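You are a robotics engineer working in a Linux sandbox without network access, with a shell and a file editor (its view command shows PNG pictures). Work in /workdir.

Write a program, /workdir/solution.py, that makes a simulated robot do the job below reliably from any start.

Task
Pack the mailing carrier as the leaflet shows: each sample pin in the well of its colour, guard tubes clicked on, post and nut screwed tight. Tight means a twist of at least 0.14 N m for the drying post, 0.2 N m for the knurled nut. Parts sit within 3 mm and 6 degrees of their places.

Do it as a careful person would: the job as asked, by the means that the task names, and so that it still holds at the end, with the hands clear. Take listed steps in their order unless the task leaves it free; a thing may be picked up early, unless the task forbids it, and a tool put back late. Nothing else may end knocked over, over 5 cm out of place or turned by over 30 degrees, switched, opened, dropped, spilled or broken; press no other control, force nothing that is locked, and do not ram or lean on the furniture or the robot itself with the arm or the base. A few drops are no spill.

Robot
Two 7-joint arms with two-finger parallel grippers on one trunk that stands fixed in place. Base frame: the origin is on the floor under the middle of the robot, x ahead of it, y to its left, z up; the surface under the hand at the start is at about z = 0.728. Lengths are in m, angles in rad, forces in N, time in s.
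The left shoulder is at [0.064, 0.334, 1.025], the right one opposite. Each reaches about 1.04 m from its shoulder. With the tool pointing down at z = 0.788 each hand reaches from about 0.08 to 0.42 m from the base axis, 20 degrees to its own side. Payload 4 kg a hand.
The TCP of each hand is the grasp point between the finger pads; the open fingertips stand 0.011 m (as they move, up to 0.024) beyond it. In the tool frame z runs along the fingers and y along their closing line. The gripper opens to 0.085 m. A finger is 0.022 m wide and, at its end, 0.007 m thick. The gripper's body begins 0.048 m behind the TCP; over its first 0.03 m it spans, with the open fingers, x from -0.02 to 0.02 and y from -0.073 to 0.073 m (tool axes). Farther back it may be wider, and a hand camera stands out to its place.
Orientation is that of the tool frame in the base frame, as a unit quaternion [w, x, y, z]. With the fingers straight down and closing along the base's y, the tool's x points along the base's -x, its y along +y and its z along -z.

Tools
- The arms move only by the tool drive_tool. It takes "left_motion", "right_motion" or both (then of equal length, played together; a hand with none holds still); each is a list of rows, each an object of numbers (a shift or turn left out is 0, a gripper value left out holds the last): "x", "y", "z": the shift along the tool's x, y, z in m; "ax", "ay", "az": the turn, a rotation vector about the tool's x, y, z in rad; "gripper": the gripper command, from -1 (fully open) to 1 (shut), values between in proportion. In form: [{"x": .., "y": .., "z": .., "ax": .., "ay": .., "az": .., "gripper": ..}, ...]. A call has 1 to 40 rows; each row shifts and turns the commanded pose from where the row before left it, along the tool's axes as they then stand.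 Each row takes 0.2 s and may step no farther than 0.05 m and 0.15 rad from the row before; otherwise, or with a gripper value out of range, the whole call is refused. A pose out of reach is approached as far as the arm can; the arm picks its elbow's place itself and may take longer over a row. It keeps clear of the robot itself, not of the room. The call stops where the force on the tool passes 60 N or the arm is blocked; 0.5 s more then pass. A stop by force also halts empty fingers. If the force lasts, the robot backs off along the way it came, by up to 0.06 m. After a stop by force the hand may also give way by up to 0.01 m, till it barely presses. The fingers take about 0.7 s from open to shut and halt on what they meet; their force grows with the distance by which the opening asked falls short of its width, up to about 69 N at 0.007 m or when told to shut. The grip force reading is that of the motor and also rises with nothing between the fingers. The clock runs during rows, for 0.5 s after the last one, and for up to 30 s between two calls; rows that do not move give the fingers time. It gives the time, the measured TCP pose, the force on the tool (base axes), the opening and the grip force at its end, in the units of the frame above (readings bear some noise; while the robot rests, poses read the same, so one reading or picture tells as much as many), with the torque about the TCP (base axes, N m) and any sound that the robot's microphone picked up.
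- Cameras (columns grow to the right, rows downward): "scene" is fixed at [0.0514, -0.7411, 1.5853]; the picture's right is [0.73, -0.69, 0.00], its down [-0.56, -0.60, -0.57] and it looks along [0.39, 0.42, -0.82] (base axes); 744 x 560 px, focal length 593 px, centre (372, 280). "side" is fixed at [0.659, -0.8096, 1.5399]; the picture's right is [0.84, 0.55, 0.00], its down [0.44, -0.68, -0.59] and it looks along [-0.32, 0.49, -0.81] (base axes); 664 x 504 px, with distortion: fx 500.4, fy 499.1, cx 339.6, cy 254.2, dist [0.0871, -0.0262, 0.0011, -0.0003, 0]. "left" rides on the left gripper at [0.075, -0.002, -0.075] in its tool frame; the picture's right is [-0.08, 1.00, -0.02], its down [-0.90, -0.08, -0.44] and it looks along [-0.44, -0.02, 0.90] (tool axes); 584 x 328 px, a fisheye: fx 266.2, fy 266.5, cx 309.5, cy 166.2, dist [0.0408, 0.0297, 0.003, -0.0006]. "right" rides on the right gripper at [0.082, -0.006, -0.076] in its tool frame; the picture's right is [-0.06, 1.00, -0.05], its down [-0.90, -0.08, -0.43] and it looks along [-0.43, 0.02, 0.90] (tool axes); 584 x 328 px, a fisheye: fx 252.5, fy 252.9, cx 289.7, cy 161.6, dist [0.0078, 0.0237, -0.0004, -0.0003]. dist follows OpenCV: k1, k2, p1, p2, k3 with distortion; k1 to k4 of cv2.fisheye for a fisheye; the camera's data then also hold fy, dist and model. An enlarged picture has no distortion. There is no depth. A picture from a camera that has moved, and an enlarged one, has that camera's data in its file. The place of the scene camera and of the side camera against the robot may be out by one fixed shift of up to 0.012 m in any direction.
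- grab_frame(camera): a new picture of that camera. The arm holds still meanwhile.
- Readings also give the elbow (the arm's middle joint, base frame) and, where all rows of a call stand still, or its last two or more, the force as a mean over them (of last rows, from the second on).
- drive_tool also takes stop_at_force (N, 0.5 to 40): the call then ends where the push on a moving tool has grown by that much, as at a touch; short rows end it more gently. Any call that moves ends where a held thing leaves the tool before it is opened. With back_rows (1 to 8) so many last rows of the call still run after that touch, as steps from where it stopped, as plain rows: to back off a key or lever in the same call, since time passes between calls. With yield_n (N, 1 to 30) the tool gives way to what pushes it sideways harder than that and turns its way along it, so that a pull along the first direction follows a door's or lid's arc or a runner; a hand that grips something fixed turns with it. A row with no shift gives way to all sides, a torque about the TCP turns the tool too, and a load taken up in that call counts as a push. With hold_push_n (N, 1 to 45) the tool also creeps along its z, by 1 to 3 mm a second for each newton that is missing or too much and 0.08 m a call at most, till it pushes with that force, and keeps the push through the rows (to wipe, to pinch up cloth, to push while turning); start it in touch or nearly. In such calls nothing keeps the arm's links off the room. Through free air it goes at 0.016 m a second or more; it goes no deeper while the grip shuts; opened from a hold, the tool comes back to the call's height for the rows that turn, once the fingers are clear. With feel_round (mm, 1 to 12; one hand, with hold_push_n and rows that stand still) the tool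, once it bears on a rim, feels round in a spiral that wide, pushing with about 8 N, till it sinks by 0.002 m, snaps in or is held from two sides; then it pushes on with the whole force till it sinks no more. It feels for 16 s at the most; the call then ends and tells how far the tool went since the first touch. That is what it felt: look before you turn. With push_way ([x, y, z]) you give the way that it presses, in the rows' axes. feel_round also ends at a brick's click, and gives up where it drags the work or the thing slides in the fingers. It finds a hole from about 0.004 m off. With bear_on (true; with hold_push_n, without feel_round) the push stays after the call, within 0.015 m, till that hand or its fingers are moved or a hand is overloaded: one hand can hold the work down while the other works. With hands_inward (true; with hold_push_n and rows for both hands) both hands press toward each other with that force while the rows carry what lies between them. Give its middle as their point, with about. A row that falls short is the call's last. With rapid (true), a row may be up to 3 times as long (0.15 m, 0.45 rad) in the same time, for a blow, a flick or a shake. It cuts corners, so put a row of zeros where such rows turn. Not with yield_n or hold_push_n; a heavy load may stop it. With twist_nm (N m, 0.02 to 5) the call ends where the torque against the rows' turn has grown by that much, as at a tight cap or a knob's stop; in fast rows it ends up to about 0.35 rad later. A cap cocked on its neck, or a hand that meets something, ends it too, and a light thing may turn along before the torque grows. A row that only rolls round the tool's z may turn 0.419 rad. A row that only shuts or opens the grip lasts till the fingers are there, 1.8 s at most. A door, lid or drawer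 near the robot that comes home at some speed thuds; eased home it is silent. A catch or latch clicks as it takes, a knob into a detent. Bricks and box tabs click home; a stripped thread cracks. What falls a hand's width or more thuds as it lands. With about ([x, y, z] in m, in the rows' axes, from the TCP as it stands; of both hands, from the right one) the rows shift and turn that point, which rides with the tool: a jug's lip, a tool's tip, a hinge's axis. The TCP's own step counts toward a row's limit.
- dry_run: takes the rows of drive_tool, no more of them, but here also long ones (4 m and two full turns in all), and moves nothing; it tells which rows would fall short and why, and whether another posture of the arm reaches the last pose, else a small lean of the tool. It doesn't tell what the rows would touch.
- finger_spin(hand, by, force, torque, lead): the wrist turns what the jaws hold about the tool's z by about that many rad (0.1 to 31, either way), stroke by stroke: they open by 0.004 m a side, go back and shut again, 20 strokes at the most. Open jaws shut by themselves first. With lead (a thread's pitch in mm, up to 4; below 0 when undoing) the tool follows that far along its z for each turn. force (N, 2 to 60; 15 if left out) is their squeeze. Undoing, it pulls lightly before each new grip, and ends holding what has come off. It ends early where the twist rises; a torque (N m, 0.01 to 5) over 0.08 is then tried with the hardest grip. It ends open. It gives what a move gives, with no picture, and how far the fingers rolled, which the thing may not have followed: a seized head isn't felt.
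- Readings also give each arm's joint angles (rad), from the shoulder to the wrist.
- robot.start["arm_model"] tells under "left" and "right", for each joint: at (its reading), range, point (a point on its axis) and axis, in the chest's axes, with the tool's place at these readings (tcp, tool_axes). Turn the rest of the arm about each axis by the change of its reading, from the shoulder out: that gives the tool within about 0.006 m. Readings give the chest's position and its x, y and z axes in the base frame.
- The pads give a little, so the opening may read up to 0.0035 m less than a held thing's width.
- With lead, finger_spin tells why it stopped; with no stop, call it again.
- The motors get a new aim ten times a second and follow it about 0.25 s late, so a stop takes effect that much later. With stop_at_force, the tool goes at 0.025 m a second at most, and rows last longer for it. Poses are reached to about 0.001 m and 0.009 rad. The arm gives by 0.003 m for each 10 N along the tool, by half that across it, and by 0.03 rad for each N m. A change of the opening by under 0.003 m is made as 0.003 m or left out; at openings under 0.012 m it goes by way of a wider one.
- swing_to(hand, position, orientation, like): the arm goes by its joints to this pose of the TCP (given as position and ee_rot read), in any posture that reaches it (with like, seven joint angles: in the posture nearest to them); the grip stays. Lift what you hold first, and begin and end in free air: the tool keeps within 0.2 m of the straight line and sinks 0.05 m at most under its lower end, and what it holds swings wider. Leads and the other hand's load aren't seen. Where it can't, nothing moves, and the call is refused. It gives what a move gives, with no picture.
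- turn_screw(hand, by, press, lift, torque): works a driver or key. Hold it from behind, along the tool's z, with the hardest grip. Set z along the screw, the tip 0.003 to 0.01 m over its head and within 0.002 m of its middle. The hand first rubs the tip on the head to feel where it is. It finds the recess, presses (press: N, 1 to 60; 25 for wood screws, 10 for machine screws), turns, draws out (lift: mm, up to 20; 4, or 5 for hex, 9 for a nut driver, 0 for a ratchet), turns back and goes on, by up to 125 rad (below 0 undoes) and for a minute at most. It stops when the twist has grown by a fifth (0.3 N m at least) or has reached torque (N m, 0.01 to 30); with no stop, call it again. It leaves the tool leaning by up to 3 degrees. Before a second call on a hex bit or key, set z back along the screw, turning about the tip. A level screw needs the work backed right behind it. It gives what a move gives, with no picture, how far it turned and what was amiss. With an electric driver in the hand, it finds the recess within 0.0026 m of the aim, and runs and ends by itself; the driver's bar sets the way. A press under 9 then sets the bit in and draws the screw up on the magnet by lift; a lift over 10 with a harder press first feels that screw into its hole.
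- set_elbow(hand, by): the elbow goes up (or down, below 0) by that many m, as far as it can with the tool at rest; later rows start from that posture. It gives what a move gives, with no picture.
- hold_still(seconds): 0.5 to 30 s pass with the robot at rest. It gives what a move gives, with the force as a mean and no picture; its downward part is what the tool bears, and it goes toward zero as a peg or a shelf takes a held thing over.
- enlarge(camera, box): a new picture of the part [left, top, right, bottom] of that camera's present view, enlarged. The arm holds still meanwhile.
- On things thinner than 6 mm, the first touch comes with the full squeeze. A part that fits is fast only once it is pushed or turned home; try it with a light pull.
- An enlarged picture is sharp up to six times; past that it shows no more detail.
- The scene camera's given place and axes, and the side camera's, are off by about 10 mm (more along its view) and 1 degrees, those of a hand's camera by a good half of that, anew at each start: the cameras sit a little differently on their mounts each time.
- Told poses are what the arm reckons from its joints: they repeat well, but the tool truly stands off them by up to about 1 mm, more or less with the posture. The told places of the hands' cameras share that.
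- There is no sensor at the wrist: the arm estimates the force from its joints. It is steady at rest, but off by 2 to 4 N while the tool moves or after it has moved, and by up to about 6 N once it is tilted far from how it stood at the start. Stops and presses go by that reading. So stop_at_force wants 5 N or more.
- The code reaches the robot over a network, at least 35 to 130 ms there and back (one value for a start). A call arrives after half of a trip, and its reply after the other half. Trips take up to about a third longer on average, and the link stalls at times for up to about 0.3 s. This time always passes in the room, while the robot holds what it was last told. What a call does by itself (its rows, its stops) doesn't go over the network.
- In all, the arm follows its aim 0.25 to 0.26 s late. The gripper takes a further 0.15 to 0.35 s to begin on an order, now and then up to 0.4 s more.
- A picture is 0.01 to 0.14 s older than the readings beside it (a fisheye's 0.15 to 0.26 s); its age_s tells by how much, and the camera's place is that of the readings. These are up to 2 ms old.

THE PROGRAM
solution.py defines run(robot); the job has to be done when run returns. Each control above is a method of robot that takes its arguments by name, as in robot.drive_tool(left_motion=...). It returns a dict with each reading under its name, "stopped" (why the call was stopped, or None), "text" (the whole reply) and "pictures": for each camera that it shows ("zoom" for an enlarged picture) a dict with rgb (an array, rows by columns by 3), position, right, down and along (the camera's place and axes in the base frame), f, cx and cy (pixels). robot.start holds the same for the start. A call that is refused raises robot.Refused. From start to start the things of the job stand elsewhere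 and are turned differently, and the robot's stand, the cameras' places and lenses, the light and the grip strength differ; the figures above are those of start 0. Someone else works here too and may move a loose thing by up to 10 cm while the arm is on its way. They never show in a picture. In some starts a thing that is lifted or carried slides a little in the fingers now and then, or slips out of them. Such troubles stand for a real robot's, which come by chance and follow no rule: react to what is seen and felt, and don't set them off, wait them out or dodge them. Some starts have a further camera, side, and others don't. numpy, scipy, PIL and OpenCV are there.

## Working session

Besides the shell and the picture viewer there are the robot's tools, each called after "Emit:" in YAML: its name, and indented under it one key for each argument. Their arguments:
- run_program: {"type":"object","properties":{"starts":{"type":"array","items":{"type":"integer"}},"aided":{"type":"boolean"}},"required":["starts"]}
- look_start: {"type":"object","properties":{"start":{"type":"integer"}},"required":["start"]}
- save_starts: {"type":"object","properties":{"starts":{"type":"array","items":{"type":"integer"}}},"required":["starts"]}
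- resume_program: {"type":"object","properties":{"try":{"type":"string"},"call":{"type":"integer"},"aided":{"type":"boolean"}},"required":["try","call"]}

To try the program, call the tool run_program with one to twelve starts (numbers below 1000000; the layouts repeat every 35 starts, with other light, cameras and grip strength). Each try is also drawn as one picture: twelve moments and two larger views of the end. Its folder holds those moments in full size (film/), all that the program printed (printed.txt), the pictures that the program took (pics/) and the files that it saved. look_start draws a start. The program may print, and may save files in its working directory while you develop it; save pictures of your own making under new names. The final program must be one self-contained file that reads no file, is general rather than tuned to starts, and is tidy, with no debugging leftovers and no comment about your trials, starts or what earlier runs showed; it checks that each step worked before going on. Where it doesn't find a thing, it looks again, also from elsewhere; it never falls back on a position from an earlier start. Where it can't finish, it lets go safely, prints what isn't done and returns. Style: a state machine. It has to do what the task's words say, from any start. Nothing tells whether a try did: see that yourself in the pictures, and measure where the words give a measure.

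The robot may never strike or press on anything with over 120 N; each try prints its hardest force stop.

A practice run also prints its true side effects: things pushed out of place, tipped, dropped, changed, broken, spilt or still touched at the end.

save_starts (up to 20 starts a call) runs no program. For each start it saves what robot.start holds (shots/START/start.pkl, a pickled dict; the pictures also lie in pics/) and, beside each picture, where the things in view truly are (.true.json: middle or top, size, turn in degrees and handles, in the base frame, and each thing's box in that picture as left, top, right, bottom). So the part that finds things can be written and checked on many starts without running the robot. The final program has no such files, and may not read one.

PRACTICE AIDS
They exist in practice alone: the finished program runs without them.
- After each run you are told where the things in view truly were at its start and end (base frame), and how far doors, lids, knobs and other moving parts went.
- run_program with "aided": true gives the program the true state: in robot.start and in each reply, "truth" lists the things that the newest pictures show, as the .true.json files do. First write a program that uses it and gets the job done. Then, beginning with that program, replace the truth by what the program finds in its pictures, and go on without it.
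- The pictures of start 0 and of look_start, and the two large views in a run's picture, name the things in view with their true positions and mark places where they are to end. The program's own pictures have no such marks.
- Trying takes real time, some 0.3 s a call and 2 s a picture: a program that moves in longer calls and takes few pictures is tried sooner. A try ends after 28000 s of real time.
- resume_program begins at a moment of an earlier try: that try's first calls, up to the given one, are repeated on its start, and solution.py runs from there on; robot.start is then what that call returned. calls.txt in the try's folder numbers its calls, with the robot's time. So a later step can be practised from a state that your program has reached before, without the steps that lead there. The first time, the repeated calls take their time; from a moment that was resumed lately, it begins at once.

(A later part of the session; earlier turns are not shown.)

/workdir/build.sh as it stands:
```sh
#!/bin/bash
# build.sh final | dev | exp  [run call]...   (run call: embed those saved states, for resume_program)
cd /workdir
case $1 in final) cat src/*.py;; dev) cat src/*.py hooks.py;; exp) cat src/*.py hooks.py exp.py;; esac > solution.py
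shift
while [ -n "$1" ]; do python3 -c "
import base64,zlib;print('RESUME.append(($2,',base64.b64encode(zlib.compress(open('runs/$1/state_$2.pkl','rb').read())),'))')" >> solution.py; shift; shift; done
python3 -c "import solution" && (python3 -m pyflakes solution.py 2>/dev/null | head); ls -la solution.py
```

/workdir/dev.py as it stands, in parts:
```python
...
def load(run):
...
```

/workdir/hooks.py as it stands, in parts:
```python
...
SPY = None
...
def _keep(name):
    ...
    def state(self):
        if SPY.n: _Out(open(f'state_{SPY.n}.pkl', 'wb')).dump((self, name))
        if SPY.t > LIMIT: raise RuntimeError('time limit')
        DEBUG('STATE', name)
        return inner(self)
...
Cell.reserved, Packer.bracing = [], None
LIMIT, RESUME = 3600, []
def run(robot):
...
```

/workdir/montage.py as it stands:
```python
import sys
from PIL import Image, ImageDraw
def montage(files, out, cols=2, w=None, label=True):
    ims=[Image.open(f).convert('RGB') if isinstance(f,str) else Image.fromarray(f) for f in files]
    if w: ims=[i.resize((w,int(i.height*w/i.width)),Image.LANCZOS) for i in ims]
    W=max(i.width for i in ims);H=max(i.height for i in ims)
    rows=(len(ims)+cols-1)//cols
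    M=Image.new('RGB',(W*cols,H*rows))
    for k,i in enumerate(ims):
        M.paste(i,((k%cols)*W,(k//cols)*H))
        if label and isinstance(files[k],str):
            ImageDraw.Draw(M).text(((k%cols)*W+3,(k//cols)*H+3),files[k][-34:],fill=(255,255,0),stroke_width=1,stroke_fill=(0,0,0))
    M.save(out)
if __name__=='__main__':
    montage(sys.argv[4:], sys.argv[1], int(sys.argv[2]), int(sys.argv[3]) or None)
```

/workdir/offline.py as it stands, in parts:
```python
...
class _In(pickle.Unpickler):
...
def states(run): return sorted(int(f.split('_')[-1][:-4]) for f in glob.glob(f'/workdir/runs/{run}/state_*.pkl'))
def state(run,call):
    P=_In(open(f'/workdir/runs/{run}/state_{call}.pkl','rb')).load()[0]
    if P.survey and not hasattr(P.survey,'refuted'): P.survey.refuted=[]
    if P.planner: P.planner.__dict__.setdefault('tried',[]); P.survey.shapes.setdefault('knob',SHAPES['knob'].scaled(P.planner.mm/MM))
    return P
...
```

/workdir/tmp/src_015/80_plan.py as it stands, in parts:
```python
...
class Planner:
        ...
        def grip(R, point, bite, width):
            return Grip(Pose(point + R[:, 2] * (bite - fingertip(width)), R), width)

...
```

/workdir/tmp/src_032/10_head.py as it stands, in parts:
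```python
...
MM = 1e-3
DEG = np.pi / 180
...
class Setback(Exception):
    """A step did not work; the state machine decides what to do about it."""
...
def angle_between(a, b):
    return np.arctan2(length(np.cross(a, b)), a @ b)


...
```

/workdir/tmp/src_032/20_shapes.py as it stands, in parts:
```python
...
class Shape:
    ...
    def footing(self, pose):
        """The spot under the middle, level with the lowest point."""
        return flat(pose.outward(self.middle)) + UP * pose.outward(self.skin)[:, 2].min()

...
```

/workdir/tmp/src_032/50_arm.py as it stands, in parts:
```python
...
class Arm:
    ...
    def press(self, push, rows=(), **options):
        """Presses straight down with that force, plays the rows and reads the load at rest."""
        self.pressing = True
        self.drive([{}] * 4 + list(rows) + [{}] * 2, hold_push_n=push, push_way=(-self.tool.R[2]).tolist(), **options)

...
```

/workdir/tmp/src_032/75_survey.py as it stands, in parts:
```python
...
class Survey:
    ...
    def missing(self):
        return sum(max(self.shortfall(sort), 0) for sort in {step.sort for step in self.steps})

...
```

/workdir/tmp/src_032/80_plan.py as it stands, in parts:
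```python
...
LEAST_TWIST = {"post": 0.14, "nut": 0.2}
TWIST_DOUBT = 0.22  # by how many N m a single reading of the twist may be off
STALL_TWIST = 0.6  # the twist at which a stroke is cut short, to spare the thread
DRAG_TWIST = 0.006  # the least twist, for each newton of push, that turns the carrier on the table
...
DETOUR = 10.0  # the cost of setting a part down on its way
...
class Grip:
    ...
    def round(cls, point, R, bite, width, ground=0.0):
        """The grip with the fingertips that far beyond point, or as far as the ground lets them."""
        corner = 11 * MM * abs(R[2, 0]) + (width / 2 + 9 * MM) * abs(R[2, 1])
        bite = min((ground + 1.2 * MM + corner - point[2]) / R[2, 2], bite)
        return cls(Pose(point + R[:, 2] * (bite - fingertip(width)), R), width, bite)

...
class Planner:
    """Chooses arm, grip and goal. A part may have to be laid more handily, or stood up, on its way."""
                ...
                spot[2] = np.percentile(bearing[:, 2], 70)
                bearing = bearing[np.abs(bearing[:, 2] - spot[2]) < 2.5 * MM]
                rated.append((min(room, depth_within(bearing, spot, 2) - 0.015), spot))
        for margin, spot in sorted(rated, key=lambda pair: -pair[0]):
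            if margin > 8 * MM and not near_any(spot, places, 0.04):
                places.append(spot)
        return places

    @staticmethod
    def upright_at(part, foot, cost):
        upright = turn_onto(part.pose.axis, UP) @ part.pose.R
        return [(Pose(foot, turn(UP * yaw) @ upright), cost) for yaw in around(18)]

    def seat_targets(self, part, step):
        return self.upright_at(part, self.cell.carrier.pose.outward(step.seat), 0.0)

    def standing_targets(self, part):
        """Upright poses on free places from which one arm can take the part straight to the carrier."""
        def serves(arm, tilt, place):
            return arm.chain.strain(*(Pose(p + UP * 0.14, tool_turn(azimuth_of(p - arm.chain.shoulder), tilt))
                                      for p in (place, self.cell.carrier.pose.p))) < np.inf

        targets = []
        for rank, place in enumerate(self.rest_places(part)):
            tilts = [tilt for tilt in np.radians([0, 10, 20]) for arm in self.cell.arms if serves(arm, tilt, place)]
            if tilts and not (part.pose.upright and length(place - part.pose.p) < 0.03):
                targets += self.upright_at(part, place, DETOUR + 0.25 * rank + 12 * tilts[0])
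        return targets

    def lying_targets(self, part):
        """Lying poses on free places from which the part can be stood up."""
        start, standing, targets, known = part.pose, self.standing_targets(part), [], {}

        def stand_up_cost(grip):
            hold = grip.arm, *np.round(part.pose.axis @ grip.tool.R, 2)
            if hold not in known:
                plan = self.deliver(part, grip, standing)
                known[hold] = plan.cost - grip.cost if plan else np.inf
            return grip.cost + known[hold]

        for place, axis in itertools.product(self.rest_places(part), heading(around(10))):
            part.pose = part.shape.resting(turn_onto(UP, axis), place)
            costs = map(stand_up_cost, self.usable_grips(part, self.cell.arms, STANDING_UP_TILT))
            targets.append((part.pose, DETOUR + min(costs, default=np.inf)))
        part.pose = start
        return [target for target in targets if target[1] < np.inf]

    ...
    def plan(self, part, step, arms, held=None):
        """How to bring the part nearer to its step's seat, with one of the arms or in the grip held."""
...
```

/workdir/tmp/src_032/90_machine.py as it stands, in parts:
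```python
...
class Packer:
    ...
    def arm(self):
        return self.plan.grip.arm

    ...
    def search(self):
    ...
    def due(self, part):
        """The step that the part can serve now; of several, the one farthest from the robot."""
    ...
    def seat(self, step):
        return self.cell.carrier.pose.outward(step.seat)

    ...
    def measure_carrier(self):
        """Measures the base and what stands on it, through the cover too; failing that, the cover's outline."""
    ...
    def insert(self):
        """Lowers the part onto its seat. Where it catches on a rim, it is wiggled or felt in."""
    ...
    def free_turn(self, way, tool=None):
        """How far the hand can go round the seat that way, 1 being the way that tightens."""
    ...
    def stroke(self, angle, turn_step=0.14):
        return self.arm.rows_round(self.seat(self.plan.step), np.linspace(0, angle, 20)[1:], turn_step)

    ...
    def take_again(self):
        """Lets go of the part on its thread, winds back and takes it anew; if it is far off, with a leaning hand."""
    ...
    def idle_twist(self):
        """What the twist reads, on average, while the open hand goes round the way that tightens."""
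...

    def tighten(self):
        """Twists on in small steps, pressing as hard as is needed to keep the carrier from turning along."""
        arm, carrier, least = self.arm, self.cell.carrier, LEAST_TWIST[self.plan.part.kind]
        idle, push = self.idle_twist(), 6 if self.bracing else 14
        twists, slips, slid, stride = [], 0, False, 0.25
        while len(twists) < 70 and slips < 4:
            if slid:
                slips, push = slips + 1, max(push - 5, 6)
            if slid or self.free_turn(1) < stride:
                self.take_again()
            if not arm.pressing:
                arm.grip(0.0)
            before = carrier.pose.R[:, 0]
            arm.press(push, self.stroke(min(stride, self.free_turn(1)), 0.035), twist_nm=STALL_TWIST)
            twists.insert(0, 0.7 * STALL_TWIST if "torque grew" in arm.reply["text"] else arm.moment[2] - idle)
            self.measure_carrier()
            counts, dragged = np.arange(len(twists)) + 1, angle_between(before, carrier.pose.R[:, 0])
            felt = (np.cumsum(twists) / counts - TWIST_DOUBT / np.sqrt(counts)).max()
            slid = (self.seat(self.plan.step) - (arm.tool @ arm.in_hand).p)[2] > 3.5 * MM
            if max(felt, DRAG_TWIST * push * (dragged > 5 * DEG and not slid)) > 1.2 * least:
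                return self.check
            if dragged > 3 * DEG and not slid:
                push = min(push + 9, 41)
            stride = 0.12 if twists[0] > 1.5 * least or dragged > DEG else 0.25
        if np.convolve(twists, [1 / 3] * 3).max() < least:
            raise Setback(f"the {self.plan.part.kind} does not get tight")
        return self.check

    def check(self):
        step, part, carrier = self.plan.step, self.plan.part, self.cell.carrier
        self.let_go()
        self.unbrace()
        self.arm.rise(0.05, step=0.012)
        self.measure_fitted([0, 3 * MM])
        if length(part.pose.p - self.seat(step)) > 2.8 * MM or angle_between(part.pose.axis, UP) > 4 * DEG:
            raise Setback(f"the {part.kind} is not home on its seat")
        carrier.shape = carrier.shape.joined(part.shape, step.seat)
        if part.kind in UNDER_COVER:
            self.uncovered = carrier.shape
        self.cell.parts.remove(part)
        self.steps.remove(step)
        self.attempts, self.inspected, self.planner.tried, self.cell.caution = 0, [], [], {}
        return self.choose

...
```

```bash
cd /workdir && cat src/75_survey.py; cat offline.py
```

```text
# ---------------------------------------------------------------------------------------------
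# Keeping track of the loose parts
# ---------------------------------------------------------------------------------------------

class Survey:
    """Looks for the loose parts and maps the table round them."""

    HEIGHT, PITCH, TILE = 0.43, 0.23, 0.085

    def __init__(self, cell, shapes, hues, steps):
        self.cell, self.shapes, self.hues, self.steps = cell, shapes, hues, steps
        self.edges, self.eyes = np.empty((2, 0, 3))
        self.sheet, self.along = np.empty((0, 3)), np.array([0.0, 1.0, 0.0])
        self.mapped, self.refuted = [], []
        self.fallen = set()

    def doubts(self, part):
        """How often a close look has shown nothing where that part seems to be."""
        return sum(other.kind == part.kind and other.pose.axis @ part.pose.axis > 0.9
                   and near_any(other.middle, [part.middle], 8 * MM) for other in self.refuted)

    def shortfall(self, sort):
        return (sum(step.sort == sort for step in self.steps)
                - sum(part.sort == sort for part in self.cell.parts if part.support and self.doubts(part) < 2))

    def missing(self):
        return sum(max(self.shortfall(sort), 0) for sort in {step.sort for step in self.steps})

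    def astray(self, kind):
        """Whether a part of that kind has been lost, so that it may rest anywhere and in any way."""
        return kind in self.fallen or any(part.kind == kind and not part.support for part in self.cell.parts)

    def identify(self, arm, picture, kind, fit):
        """The part that a fit stands for, or None if its outline, colour or place is not that kind's."""
        if fit.support < (0.5 if fit.pose.lying and kind != "cover" else 0.6) or fit.shown < 0.35:
            return None
        shape, carrier = self.shapes[kind], self.cell.carrier
        if kind == "nut" and not fit.pose.lying:
            fit = fit_collar(picture, shape, fit)
        hue, saturation = tint(picture, shape, fit.pose, shape.skin)
        own_hue, palest, deepest = COLOURS[kind]
        if not palest <= saturation <= deepest or (own_hue is not None and hue_gap(hue, own_hue) > 20):
            return None
        if palest and paint_evidence(picture, shape, fit.pose, hue, saturation) < 0.72:
            return None
        if kind == "tube" and fit.support < PLAIN_SUPPORT and not tube_like(picture, shape, fit.pose):
            return None
        well = int(hue_gap(hue, self.hues[arm]).argmin()) if kind == "pin" else None
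        part = Part(kind, shape, fit.pose, well, fit.support)
        aboard = self.cell.aboard(part)
        if aboard and not (part.footing[2] < self.highest_rest(kind, well) and carrier.bears(part)):
            return None
        if kind != "tube" or fit.pose.lying:
            return part
        mouth = mouth_evidence(picture, shape, fit.pose) > 0.028
        if fit.pose.upright:
            return None if mouth else part
        # A tube's mouth is a bare ring, so anything else that fits in its place is the likelier.
        return replace(part, support=0.5 + 0.1 * fit.support) if mouth and not aboard else None

    def highest_rest(self, kind, well=None):
        """The level up to which a part that is still wanted may have come to rest on the carrier."""
        return self.cell.table + max((step.seat[2] + (HANDLING[kind].entry + 5) * MM for step in self.steps
                                      if step.kind == kind and well in (None, step.well)), default=0.0)

    def examine(self, arm, picture, part):
        """A known part as the picture shows it, or None if it is not there."""
        fit = fit_resting(picture, part.shape, part.pose, thorough=True, screens=[self.cell.carrier])
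        return self.identify(arm, picture, part.kind, fit)

    def stances(self, kind):
        if not self.astray(kind):
            return [LYING if kind == "tube" else STANDING]
        return [STANDING, LYING, TIPPED if kind == "cover" else LEANING] + [UPSIDE_DOWN] * (kind == "tube")

    def finds(self, arm, picture, kind, ground, half, likely):
        """The parts of that kind that rest in the square round ground, in places that are likely."""
        shape = self.shapes[kind]
        for turns in self.stances(kind):
            for _, guess in likely_poses(picture, shape, turns, ground, half)[:25]:
                if likely(Part(kind, shape, guess)):
                    measure = fit_lying_tube if kind == "tube" and guess.lying else fit_resting
                    fit = measure(picture, shape, guess, screens=[self.cell.carrier])
                    if fit and fit.shown > 0.6:
                        yield self.identify(arm, picture, kind, fit)

    def discover(self, arm, picture, kind, centre, half):
        """The parts of that kind in the square round centre: on the table or, if astray, on the carrier."""
        sheet, carrier = cKDTree(self.sheet), self.cell.carrier

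        def in_the_open(part):
            sight = np.linspace(part.middle, picture.camera.p, 80)
            return (sheet.query(sight)[0].min() > 8 * MM and not carrier.envelops(sight, 0.0).any()
                    and (self.astray(kind) or not carrier.overlaps(part)))

        ground = flat(centre) + UP * self.cell.table
        yield from self.finds(arm, picture, kind, ground + UP * (0.012 if kind == "post" else 0.004), half, in_the_open)
        if self.astray(kind) and np.abs(ground - carrier.pose.p).max() < half + carrier.shape.radius:
            top = self.highest_rest(kind) - ground[2]
            for level in np.arange(0.01, top, 0.005) if kind == "cover" else np.arange(0.02, top, 0.01)[-6:]:
                yield from self.finds(arm, picture, kind, ground + UP * level, half, carrier.bears)

    def close_finds(self, arm, part):
        """What a close look shows in a part's place: the part itself, whose height is in doubt, or its like."""
        picture = arm.look(part.middle, part.shape.reach + 0.02)
        if picture:
            for rise in sorted(range(-12, 13, 4), key=abs):
                yield self.examine(arm, picture, replace(part, pose=part.pose.shifted(UP * rise * MM)))
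            yield from self.discover(arm, picture, part.kind, part.middle, 0.025)

    def confirm(self, arm, part):
        """Measures a part from close by. Returns what stands in its place, or None."""
        finds = []
        for find in filter(None, self.close_finds(arm, part)):
            finds.append(find)
            if find.support > 0.75:
                break
        found, part.support = max(finds, key=lambda find: find.support, default=None), 0.0
        if found:
            self.cell.parts = [other for other in self.cell.parts
                               if other is not part and not found.overlaps(other)] + [found]
            self.refuted = [other for other in self.refuted if not found.overlaps(other)]
        else:
            self.refuted.append(part)
        return found

    def in_plain_view(self, picture, part):
        return picture.shows(part.skin[::7]).mean() + self.cell.share_in_view(part, picture.camera.p) > 1.9

    def scan(self, arm, centre, half):
        """Looks at the square round centre, and brings the list of parts up to date."""
        picture = arm.look(flat(centre) + UP * (self.cell.table + 0.02), 1.25 * half + 0.015)
        if picture is None:
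            return
        known = [part for part in self.cell.parts
                 if np.abs(flat(part.middle - centre)).max() < half - 0.01 and self.in_plain_view(picture, part)]
        finds = [self.examine(arm, picture, part) for part in known]
        for kind in {step.kind for step in self.steps}:
            finds += self.discover(arm, picture, kind, centre, half)
        for part in known:
            part.support = 0.0
        for find in sorted(filter(None, finds), key=lambda find: -find.support):
            self.note(find, picture.camera.p)
        self.cell.parts = [part for part in self.cell.parts if part.support or self.shortfall(part.sort) > 0]
        self.redraw()

    def note(self, find, eye):
        """Enters a find, unless a better one in its place or on its line of sight explains what was seen."""
        sunk = max(self.cell.table - find.footing[2], 0.0)
        find.pose = find.pose.shifted(on_level(eye, find.middle, find.middle[2] + sunk) - find.middle)
        sight = find.middle + unit(eye - find.middle) * np.arange(-0.12, 0.12, 0.003)[:, None]
        parts = self.cell.parts
        twins = [part for part in parts if part.kind == find.kind and length(part.middle - find.middle) < 0.016]
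        clashing = [part for part in parts if part.overlaps(find)]
        in_line = [part for part in parts if part.kind != "cover" and part.envelops(sight, -1 * MM).any()]
        if all(rival.support < find.support for rival in twins or clashing + in_line):
            for part in clashing:
                part.support = 0.0
            self.cell.parts = [part for part in parts if part not in twins] + [find]

    def redraw(self):
        """Makes the map of the clutter: all edges that are no part's, and the whole leaflet."""
        for part in (self.cell.carrier, *self.cell.parts):
            levels = np.linspace(part.skin[:, 2].min(), part.skin[:, 2].max(), 9)[:, None, None]
            sights = on_level(self.eyes, self.edges, levels)
            foreign = ~part.envelops(sights, 5 * MM).any(axis=0)
            self.edges, self.eyes = self.edges[foreign], self.eyes[foreign]
        self.cell.clutter = np.vstack([self.edges[self.edges[:, 2] > self.cell.table + 4 * MM], self.sheet])

    def map_from(self, arm, centre, half):
        """Takes two small steps aside, and adds to the map what the three views show."""
        pictures, home = [arm.look(centre, half)], arm.aim
        for side in (-30 * DEG, 30 * DEG):
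            arm.move(home.shifted(0.07 * heading(azimuth_of(arm.chain.shoulder - home.p) + side)))
            pictures.append(arm.look(centre, half))
        if all(pictures):
            points = relief(pictures, centre, half)
            self.edges = np.vstack([self.edges, points])
            self.eyes = np.vstack([self.eyes, np.broadcast_to(pictures[0].camera.p, points.shape)])
            self.redraw()
            self.sheet, self.along = leaflet_sheet(self.edges, self.cell.table) or (self.sheet, self.along)
            self.redraw()

    def stations(self, centre, shift):
        """Places in front of the leaflet to look down on, nearest to centre first."""
        ahead = np.cross(self.along, UP) * np.sign(self.along[1])
        base = flat(self.cell.carrier.pose.p) + UP * self.cell.table
        places = [base + self.PITCH * ((across + shift) * self.along + (row + shift) * ahead)
                  for across in range(-2, 3) for row in (0, -1, -2)]
        return sorted((place for place in places if place[0] > 0.12),
                      key=lambda place: np.hypot((place - centre) @ self.along, 1.5 * (place - centre) @ ahead))

    def agenda(self):
        """The looks to take for what is missing: where it was last seen, then farther and farther off."""
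        carrier = self.cell.carrier.pose.p
        leads = [part.middle for part in self.cell.parts if not part.support]
        centre = leads[0] if leads else carrier - [0.08, 0, 0]
        close = [partial(self.inspect, lead, None) for lead in leads]
        if near_any(carrier, leads, 0.16):
            close += [partial(self.inspect, carrier + aside, None) for aside in 0.04 * heading(around(3))]
        places = (*leads, *self.stations(centre, 0.0), *self.stations(centre, 0.5))
        return close + [partial(self.visit, place) for place in places]

    def visit(self, place):
        """Looks over the wide ground round place, and maps it if that is not yet done."""
        place = flat(place) + UP * self.cell.table
        arm = self.cell.look_down(place, self.HEIGHT)
        if arm:
            for corner in heading(around(4) + 45 * DEG):
                self.scan(arm, place + corner * self.TILE * np.sqrt(2), self.TILE + 0.01)
            if not near_any(place, self.mapped, 0.17):
                self.map_from(arm, place, 0.24)
                self.mapped.append(place)

    def inspect(self, place, arm):
        """Looks closely at the ground round place, with that arm if it can."""
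        if not near_any(place, self.mapped, 0.17):
            self.visit(place)
        ground = flat(place) + UP * self.cell.table
        arm = self.cell.look_down(ground, 0.3, arm) or self.cell.look_down(ground, 0.4, arm)
        if arm:
            self.scan(arm, place, 0.09)


exec(open('/workdir/dev.py').read())
import io
def DEBUG(*a): pass
SPY=None
Cell.reserved, Packer.bracing = [], None
class _In(pickle.Unpickler):
    def persistent_load(s, k): return globals()[k]
def states(run): return sorted(int(f.split('_')[-1][:-4]) for f in glob.glob(f'/workdir/runs/{run}/state_*.pkl'))
def state(run,call):
    P=_In(open(f'/workdir/runs/{run}/state_{call}.pkl','rb')).load()[0]
    if P.survey and not hasattr(P.survey,'refuted'): P.survey.refuted=[]
    if P.planner: P.planner.__dict__.setdefault('tried',[]); P.survey.shapes.setdefault('knob',SHAPES['knob'].scaled(P.planner.mm/MM))
    return P
def call_of(run,n):
    for l in open(f'/workdir/runs/{run}/spy.txt'):
        if ' enlarge ' in l and l.rstrip().endswith(f'pic {n}'): return int(l.split()[0])
_meta={}
def pic_of(run,n):
    if run not in _meta: _meta[run]=pickle.load(open(f'/workdir/runs/{run}/pics.pkl','rb')), sorted(glob.glob(f'/workdir/runs/{run}/pics/*_zoom.png'),key=lambda f:int(os.path.basename(f).split('_')[0]))
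    (P,x),files=_meta[run]; m=next(m for m in P if m['n']==n)
    d=dict(m['data']); d['rgb']=np.array(Image.open(files[n-1]).convert('RGB')); cam,tool=Pose(*m['cam']),Pose(*m['tool'])
    pic=Picture(d,cam,tool,hand_boxes(m['opening'],tool.inward(cam.p))[:9]); pic.meta=m; pic.n=n
    return pic
def scene(run,n):
    """picture n with the last saved state before it"""
    c=call_of(run,n); S=states(run); P=state(run,max([s for s in S if s<=c] or S[:1])); pic=pic_of(run,n)
    return P,pic,next(a for a in P.cell.arms if a.side==pic.meta['side'])
def crop(pic,items,point,radius,text='',size=350):
    px=pic.pixel_size(point); up=size/(2*radius/px); im=draw(pic,items,'',up); u=np.round(pic.pixels(point)*up).astype(int)
    im=cv2.copyMakeBorder(im,size,size,size,size,0)[u[1]+size//2:u[1]+size//2+size,u[0]+size//2:u[0]+size//2+size].copy()
    cv2.putText(im,text,(5,20),0,0.6,(0,0,0),4); cv2.putText(im,text,(5,20),0,0.6,(255,255,0),1); return im
def map_of(P,size=600,marks=()):
    c=P.cell; x=dict(base=(c.carrier.pose.p,c.carrier.pose.R),sheet=P.survey.sheet,edges=P.survey.edges,scale=P.planner.mm/MM,parts=[(p.kind,p.well,p.pose.p,p.pose.R) for p in c.parts])
    im=draw_map(x,size); B=c.carrier.pose.p; uv=lambda p:(int(size*.43-(p[1]-B[1])*size),int(size*.5-(p[0]-B[0])*size))
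    for p in P.planner.free_places: cv2.drawMarker(im,uv(p),(255,255,255),0,7)
    for p,col in marks: cv2.circle(im,uv(p),2,col,-1)
    return im
```

```bash
cd /workdir && cp src/*.py tmp/src_032/
python - <<'E'
import re,glob,numpy as np
lay=[]; slips=[]
for f in sorted(glob.glob('runs/0[12]*_start*/spy.txt')):
    run=f.split('/')[1]
    if int(run[:3]) not in (15,17,21,25,26,27): continue
    L=open(f).read().split('\n'); last=None
    for i,l in enumerate(L):
        m=re.match(r'\s+# plan (\w+) \S+ \[(.*?)\] \[(.*?)\] (\w+) tilt (\S+) w \S+ cost (\S+) (\S+) to \[(.*?)\]',l)
        if m: last=m
        if 'SETBACK' in l and 'left the tool' in l and last:
            p=re.search(r'p \[(.*?)\]',L[i-1]); p=np.array(eval('['+p.group(1)+']')) if p else None
            new=None
            for k in L[i:i+120]:
                if '# scan' in k:
                    n=eval(re.search(r'new (\[.*\]) missing',k).group(1).replace('np.float64','').replace('np.float32',''))
                    n=[x for x in n if x[0][:2]==last.group(1)[:2] and x[2]>0]
                    if n: new=n[0][1]; break
            slips.append((last.group(1),run,None if p is None else np.round(p*1e3).astype(int).tolist(),new, None if new is None or p is None else int(np.hypot(*(np.array(new[:2])-p[:2]*1e3)))))
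for s in sorted(slips):
    if s[0] in('tube','pin','post'): print(*s)
print(len(slips))
E
```

```text
pin 015_start40 [562, -72, 1023] (707, -108, 776) 148
pin 017_start19 [619, 145, 825] (601, 199, 756) 57
pin 021_start74 [494, 156, 889] (491, 187, 753) 30
pin 026_start115 [570, 174, 904] (719, 183, 740) 149
pin 027_start119 [532, 123, 867] (517, 154, 761) 34
post 021_start72 [560, 125, 870] (558, 131, 798) 6
post 026_start115 [537, 151, 863] (536, 152, 792) 1
tube 025_start87 [361, 130, 813] (346, 103, 732) 31
tube 025_start90 [531, -114, 791] (488, -112, 735) 43
tube 025_start91 [680, -154, 797] (681, -126, 734) 28
tube 026_start108 [589, -74, 802] (676, -34, 734) 95
tube 027_start118 [570, 117, 853] (523, 136, 770) 50
tube 027_start119 [572, 108, 1003] (508, 33, 740) 98
tube 027_start125 [493, -91, 801] (512, -100, 742) 21
22
```

```bash
cd /workdir && python - <<'E'
import re,glob,numpy as np
xs=[];tk=[]
for f in sorted(glob.glob('runs/02[5-7]_start*/spy.txt')):
    for l in open(f):
        if 'set_down/let_go' in l:
            xs.append(float(re.search(r' p \[(.*?),',l).group(1)))
        if 'take/close_fingers/grip' in l: tk.append(float(re.search(r' p \[(.*?),',l).group(1)))
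xs=np.array(xs);tk=np.array(tk); print(len(xs)/36,len(tk)/36)
for t in (.25,.28,.3,.33,.36): print(t,(xs<t).sum()/36,(tk<t).sum()/36)
E
ls shots/*/pics | head -20; cat dev.py | head -40
```

```text
7.833333333333333 24.305555555555557
0.25 0.0 0.08333333333333333
0.28 0.1388888888888889 0.5
0.3 0.1388888888888889 0.5555555555555556
0.33 0.16666666666666666 1.1944444444444444
0.36 0.5555555555555556 2.3055555555555554
shots/0/pics:
000_left.json
000_left.png
000_left.true.json
000_right.json
000_right.png
000_right.true.json
000_scene.json
000_scene.png
000_scene.true.json
000_side.json
000_side.png
000_side.true.json

shots/1/pics:
000_left.json
000_left.png
000_left.true.json
000_right.json
000_right.png
import glob, pickle, sys, time
for _f in sorted(glob.glob('/workdir/src/*.py')): exec(compile(open(_f).read(), _f, 'exec'))
from montage import montage
np.set_printoptions(precision=3,suppress=True,linewidth=200)
def draw(pic, items, text='', up=1):
    im=cv2.resize((255*(pic.rgb/255.)**0.7).astype(np.uint8),None,fx=up,fy=up,interpolation=cv2.INTER_CUBIC)
    for shape,pose in items:
        fin=max(0.3*MM/pic.pixel_size(pose.p),1.5)
        m=match_edges(pic,shape,pose,(),fin)
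        if m is None: continue
        for u,o,d in zip(pic.pixels(m[0]),m[2],m[3]):
            cv2.circle(im,tuple(np.round(((u+.5)*up-.5)*16).astype(int).tolist()),14,(0,255,0) if d>0 and abs(o)<0.6 else (255,0,255),-1,cv2.LINE_AA,4)
    cv2.putText(im,text,(5,24),0,0.8,(0,0,0),4); cv2.putText(im,text,(5,24),0,0.8,(255,255,0),2)
    return im
from PIL import Image
import os
def load(run):
    if isinstance(run,int): run='/workdir/runs/'+('006_start1' if run==1 else f'007_start{run}')
    P,extra=pickle.load(open(run+'/pics.pkl','rb'))
    files=sorted(glob.glob(run+'/pics/*_zoom.png'),key=lambda f:int(os.path.basename(f).split('_')[0]))
    out=[]
    for m in P:
        if m['n']>len(files): break
        d=dict(m['data']); d['rgb']=np.array(Image.open(files[m['n']-1]).convert('RGB'))
        cam,tool=Pose(*m['cam']),Pose(*m['tool'])
        pic=Picture(d,cam,tool,hand_boxes(m['opening'],tool.inward(cam.p))[:9]); pic.meta=m; pic.n=m['n']; pic.file=files[m['n']-1]
        out.append(pic)
    return out,extra
def draw_map(x, size=520):
    B=x['base'][0]; im=np.zeros((size,size,3),np.uint8); k=size*1.0
    uv=lambda p:(int(size*.43-(p[1]-B[1])*k),int(size*.5-(p[0]-B[0])*k))
    for p in x['sheet']: cv2.circle(im,uv(p),0,(120,0,120),-1)
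    pts=x['edges']
    for p in pts[np.argsort(pts[:,2])]:
        h=(p[2]-B[2])*1e3
        col=(60,60,60) if h<-8 else (160,160,160) if h<4 else (0,120,255) if h<12.5 else (0,255,255) if h<22 else (0,255,0) if h<50 else (255,255,0) if h<120 else (255,120,0) if h<200 else (255,0,0)
        cv2.circle(im,uv(p),1,col,-1)
    for kind,well,p,R in x['parts']+[('base',None,*x['base'])]:
        sh=SHAPES.get(kind,SHAPES['pin']).scaled(x['scale'])
        cv2.polylines(im,[cv2.convexHull(np.array([uv(q) for q in Pose(p,R).outward(sh.skin)]))],True,(255,255,255),1)
```

Emit:
look_start:
  start: 172

```text
time: 0.0
left_position: [0.5435, -0.0184, 1.0629]
left_ee_rot: [0.0, 0.001, 1.0, -0.001]
left_force: [0.0, 0.0, 0.0]
left_moment: [0.0, 0.0, 0.0]
left_opening: 0.0851
left_finger_force: 0.0
left_joint angles: [0.583, 0.744, -0.115, 0.712, 0.079, 1.688, 2.485]
left_elbow: [0.3002, 0.1779, 1.335]
right_position: [0.5061, -0.5565, 1.0202]
right_ee_rot: [0.0, 0.0, 1.0, 0.0]
right_force: [0.0, 0.0, 0.0]
right_moment: [0.0, 0.0, 0.0]
right_opening: 0.0851
right_finger_force: 0.0
right_joint angles: [-0.058, 0.531, 0.707, 1.333, -0.34, 1.398, -2.388]
right_elbow: [0.2761, -0.349, 1.385]
chest position: [-0.0001, -0.0001, 1.0249]
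chest axes: [[1.0, 0.0002, 0.0], [-0.0002, 1.0, 0.0], [0.0, 0.0, 1.0]]
pictures: runs/033_start172/pics/000_scene.png, runs/033_start172/pics/000_right.png, runs/033_start172/pics/000_left.png, runs/033_start172/pics/000_side.png
```

View /workdir/runs/033_start172/pics/000_side.png

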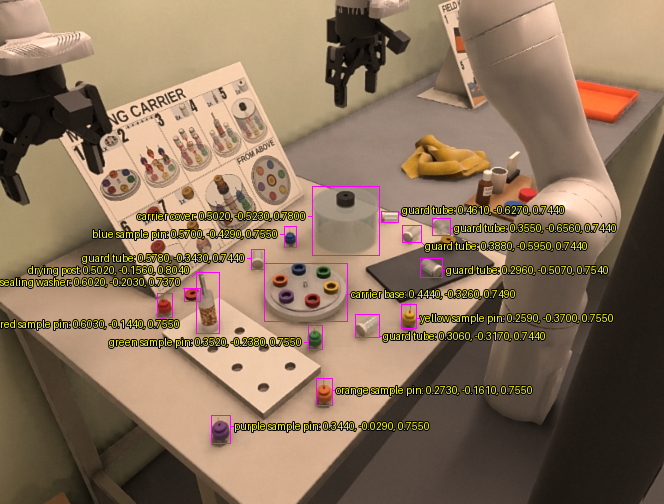

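```bash
cd /workdir && python - <<'E'
def sub(f,a,b):
    s=open(f).read(); assert s.count(a)==1,(f,a,s.count(a)); open(f,'w').write(s.replace(a,b))
sub('src/80_plan.py','''    @staticmethod
    def upright_at(''','''    def brink_cost(self, place):
        """The cost of a place at the front of the work, from where a part may roll off the table."""
        front = min(spot[0] for spot in (*self.free_places, *(part.middle for part in self.cell.parts)))
        return np.interp(place[0] - front, [0.0, 0.08], [4.0, 0.0])

    @staticmethod
    def upright_at(''')
sub('src/80_plan.py','''                targets += self.upright_at(part, place, DETOUR + 0.25 * rank + 12 * tilts[0])
''','''                targets += self.upright_at(part, place, DETOUR + 0.25 * rank + 12 * tilts[0] + self.brink_cost(place))
''')
sub('src/80_plan.py','''            targets.append((part.pose, DETOUR + min(costs, default=np.inf)))
''','''            targets.append((part.pose, DETOUR + self.brink_cost(place) + min(costs, default=np.inf)))
''')
E
cat > tmp/brink.py <<'E'
exec(open('/workdir/offline.py').read())
import sys
runs=sorted(os.path.basename(r) for r in glob.glob('/workdir/runs/02[5-7]_start*'))[int(sys.argv[1])::2]
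real=Planner.brink_cost; n=0
for run in runs:
    seen=0
    for c in states(run):
        P,name=_In(open(f'/workdir/runs/{run}/state_{c}.pkl','rb')).load()
        if name!='approach' or P.plan.step or P.plan.part.kind!='tube': continue
        P=state(run,c); n+=1
        if real(P.planner,P.plan.footing)<1 or seen>=2: continue
        seen+=1; out=[]
        for f in (lambda s,p:0.0, real):
            Planner.brink_cost=f
            p=P.planner.plan(P.plan.part,P.due(P.plan.part),P.cell.arms)
            out.append(p and (p.grip.arm.side[0],round(float(p.cost),1),np.round(p.footing[:2],2).tolist(),round(float(real(P.planner,p.footing)),1)))
        print(run,c,*out,flush=True)
print(n)
E
(timeout 500 python tmp/brink.py 0 > tmp/a.txt 2>&1 &) ; timeout 500 python tmp/brink.py 1 > tmp/b.txt 2>&1; sleep 5; cat tmp/a.txt tmp/b.txt
```

```text
025_start82 693 ('r', 26.2, [0.37, -0.07], 1.0) ('r', 26.7, [0.43, -0.02], 0.0)
025_start84 717 ('r', 25.4, [0.33, -0.06], 3.2) ('r', 26.8, [0.38, -0.08], 0.6)
026_start113 702 ('r', 27.2, [0.43, -0.22], 4.0) ('r', 27.8, [0.71, -0.2], 0.0)
026_start115 512 ('r', 14.3, [0.27, 0.18], 1.9) ('r', 14.4, [0.45, 0.27], 0.0)
026_start115 656 ('r', 14.8, [0.27, 0.18], 1.9) ('r', 16.2, [0.29, 0.07], 0.9)
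027_start118 503 ('r', 13.7, [0.37, 0.15], 4.0) ('r', 14.8, [0.45, 0.01], 0.0)
027_start118 610 ('r', 13.3, [0.37, 0.15], 4.0) ('r', 13.7, [0.45, 0.01], 0.0)
025_start83 529 ('r', 13.6, [0.37, 0.15], 4.0) ('r', 13.8, [0.45, 0.01], 0.0)
025_start85 719 ('r', 26.1, [0.35, 0.08], 4.0) ('r', 27.1, [0.49, -0.06], 0.0)
025_start89 358 ('r', 13.5, [0.38, 0.24], 4.0) ('r', 14.1, [0.62, 0.12], 0.0)
025_start89 418 ('r', 13.6, [0.38, 0.24], 4.0) ('r', 13.9, [0.62, 0.12], 0.0)
025_start93 369 ('l', 14.1, [0.36, 0.05], 4.0) ('l', 14.2, [0.54, 0.36], 0.0)
025_start93 430 ('l', 14.7, [0.36, 0.05], 4.0) ('r', 14.8, [0.51, -0.07], 0.0)
026_start110 485 ('l', 13.9, [0.32, 0.04], 4.0) ('l', 14.0, [0.49, -0.1], 0.0)
027_start117 671 ('r', 25.4, [0.37, -0.07], 1.0) ('r', 25.7, [0.43, -0.01], 0.0)
156
```

```bash
cd /workdir && python - <<'E'
def sub(f,a,b):
    s=open(f).read(); assert s.count(a)==1,(f,a,s.count(a)); open(f,'w').write(s.replace(a,b))
sub('src/80_plan.py','[0.0, 0.08], [4.0, 0.0]','[0.0, 0.08], [3.0, 0.0]')
s=open('src/90_machine.py').read()
a=s.index('    def tighten(self):'); b=s.index('    def check(self):')
s=s[:a]+'''    def tighten(self):
        """Twists on in small steps, pressing as hard as is needed to keep the carrier from turning along."""
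        arm, carrier, kind = self.arm, self.cell.carrier, self.plan.part.kind
        idle, least, push = self.idle_twist(), LEAST_TWIST[kind], 6 if self.bracing else 14
        twists, proven, slips, slid, stride = [], 0.0, 0, False, 0.25
        while proven < 1.2 * least and len(twists) < 70 and slips < 4:
            if slid:
                slips, push = slips + 1, max(push - 5, 6)
            if slid or self.free_turn(1) < stride:
                self.take_again()
            if not arm.pressing:
                arm.grip(0.0)
            before = carrier.pose.R[:, 0]
            arm.press(push, self.stroke(min(stride, self.free_turn(1)), 0.035), twist_nm=STALL_TWIST)
            twists.insert(0, 0.7 * STALL_TWIST if "torque grew" in arm.reply["text"] else arm.moment[2] - idle)
            self.measure_carrier()
            counts, dragged = np.arange(len(twists)) + 1, angle_between(before, carrier.pose.R[:, 0])
            slid = (self.seat(self.plan.step) - (arm.tool @ arm.in_hand).p)[2] > 3.5 * MM
            proven = max((np.cumsum(twists) / counts - TWIST_DOUBT / np.sqrt(counts)).max(),
                         DRAG_TWIST * push * (dragged > 5 * DEG and not slid))
            if dragged > 3 * DEG and not slid:
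                push = min(push + 9, 41)
            stride = 0.12 if twists[0] > 1.5 * least or dragged > DEG else 0.25
        twist = max(proven, np.convolve(twists, [1 / 3] * 3).max())
        if twist < least:
            raise Setback(f"the {kind} does not get tight")
        print(f"the {kind} is tightened to {twist:.2f} N m or more")
        return self.check

'''+s[b:]
open('src/90_machine.py','w').write(s)
sub('hooks.py',"        if SPY.t > LIMIT: raise RuntimeError('time limit')","        if SPY.t > LIMIT or (name == 'recover' and self.attempts >= 8 and self.survey and self.survey.missing()): raise RuntimeError('time limit')")
sub('hooks.py',"LIMIT, RESUME = 3600, []","LIMIT, RESUME = 4200, []")
E
./build.sh dev; awk 'length>120' src/*.py | wc -l; mkdir -p tmp/src_034; cp src/*.py tmp/src_034/
```

```text
-rw-r--r-- 1 agent agent 123172 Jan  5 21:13 solution.py
0
```

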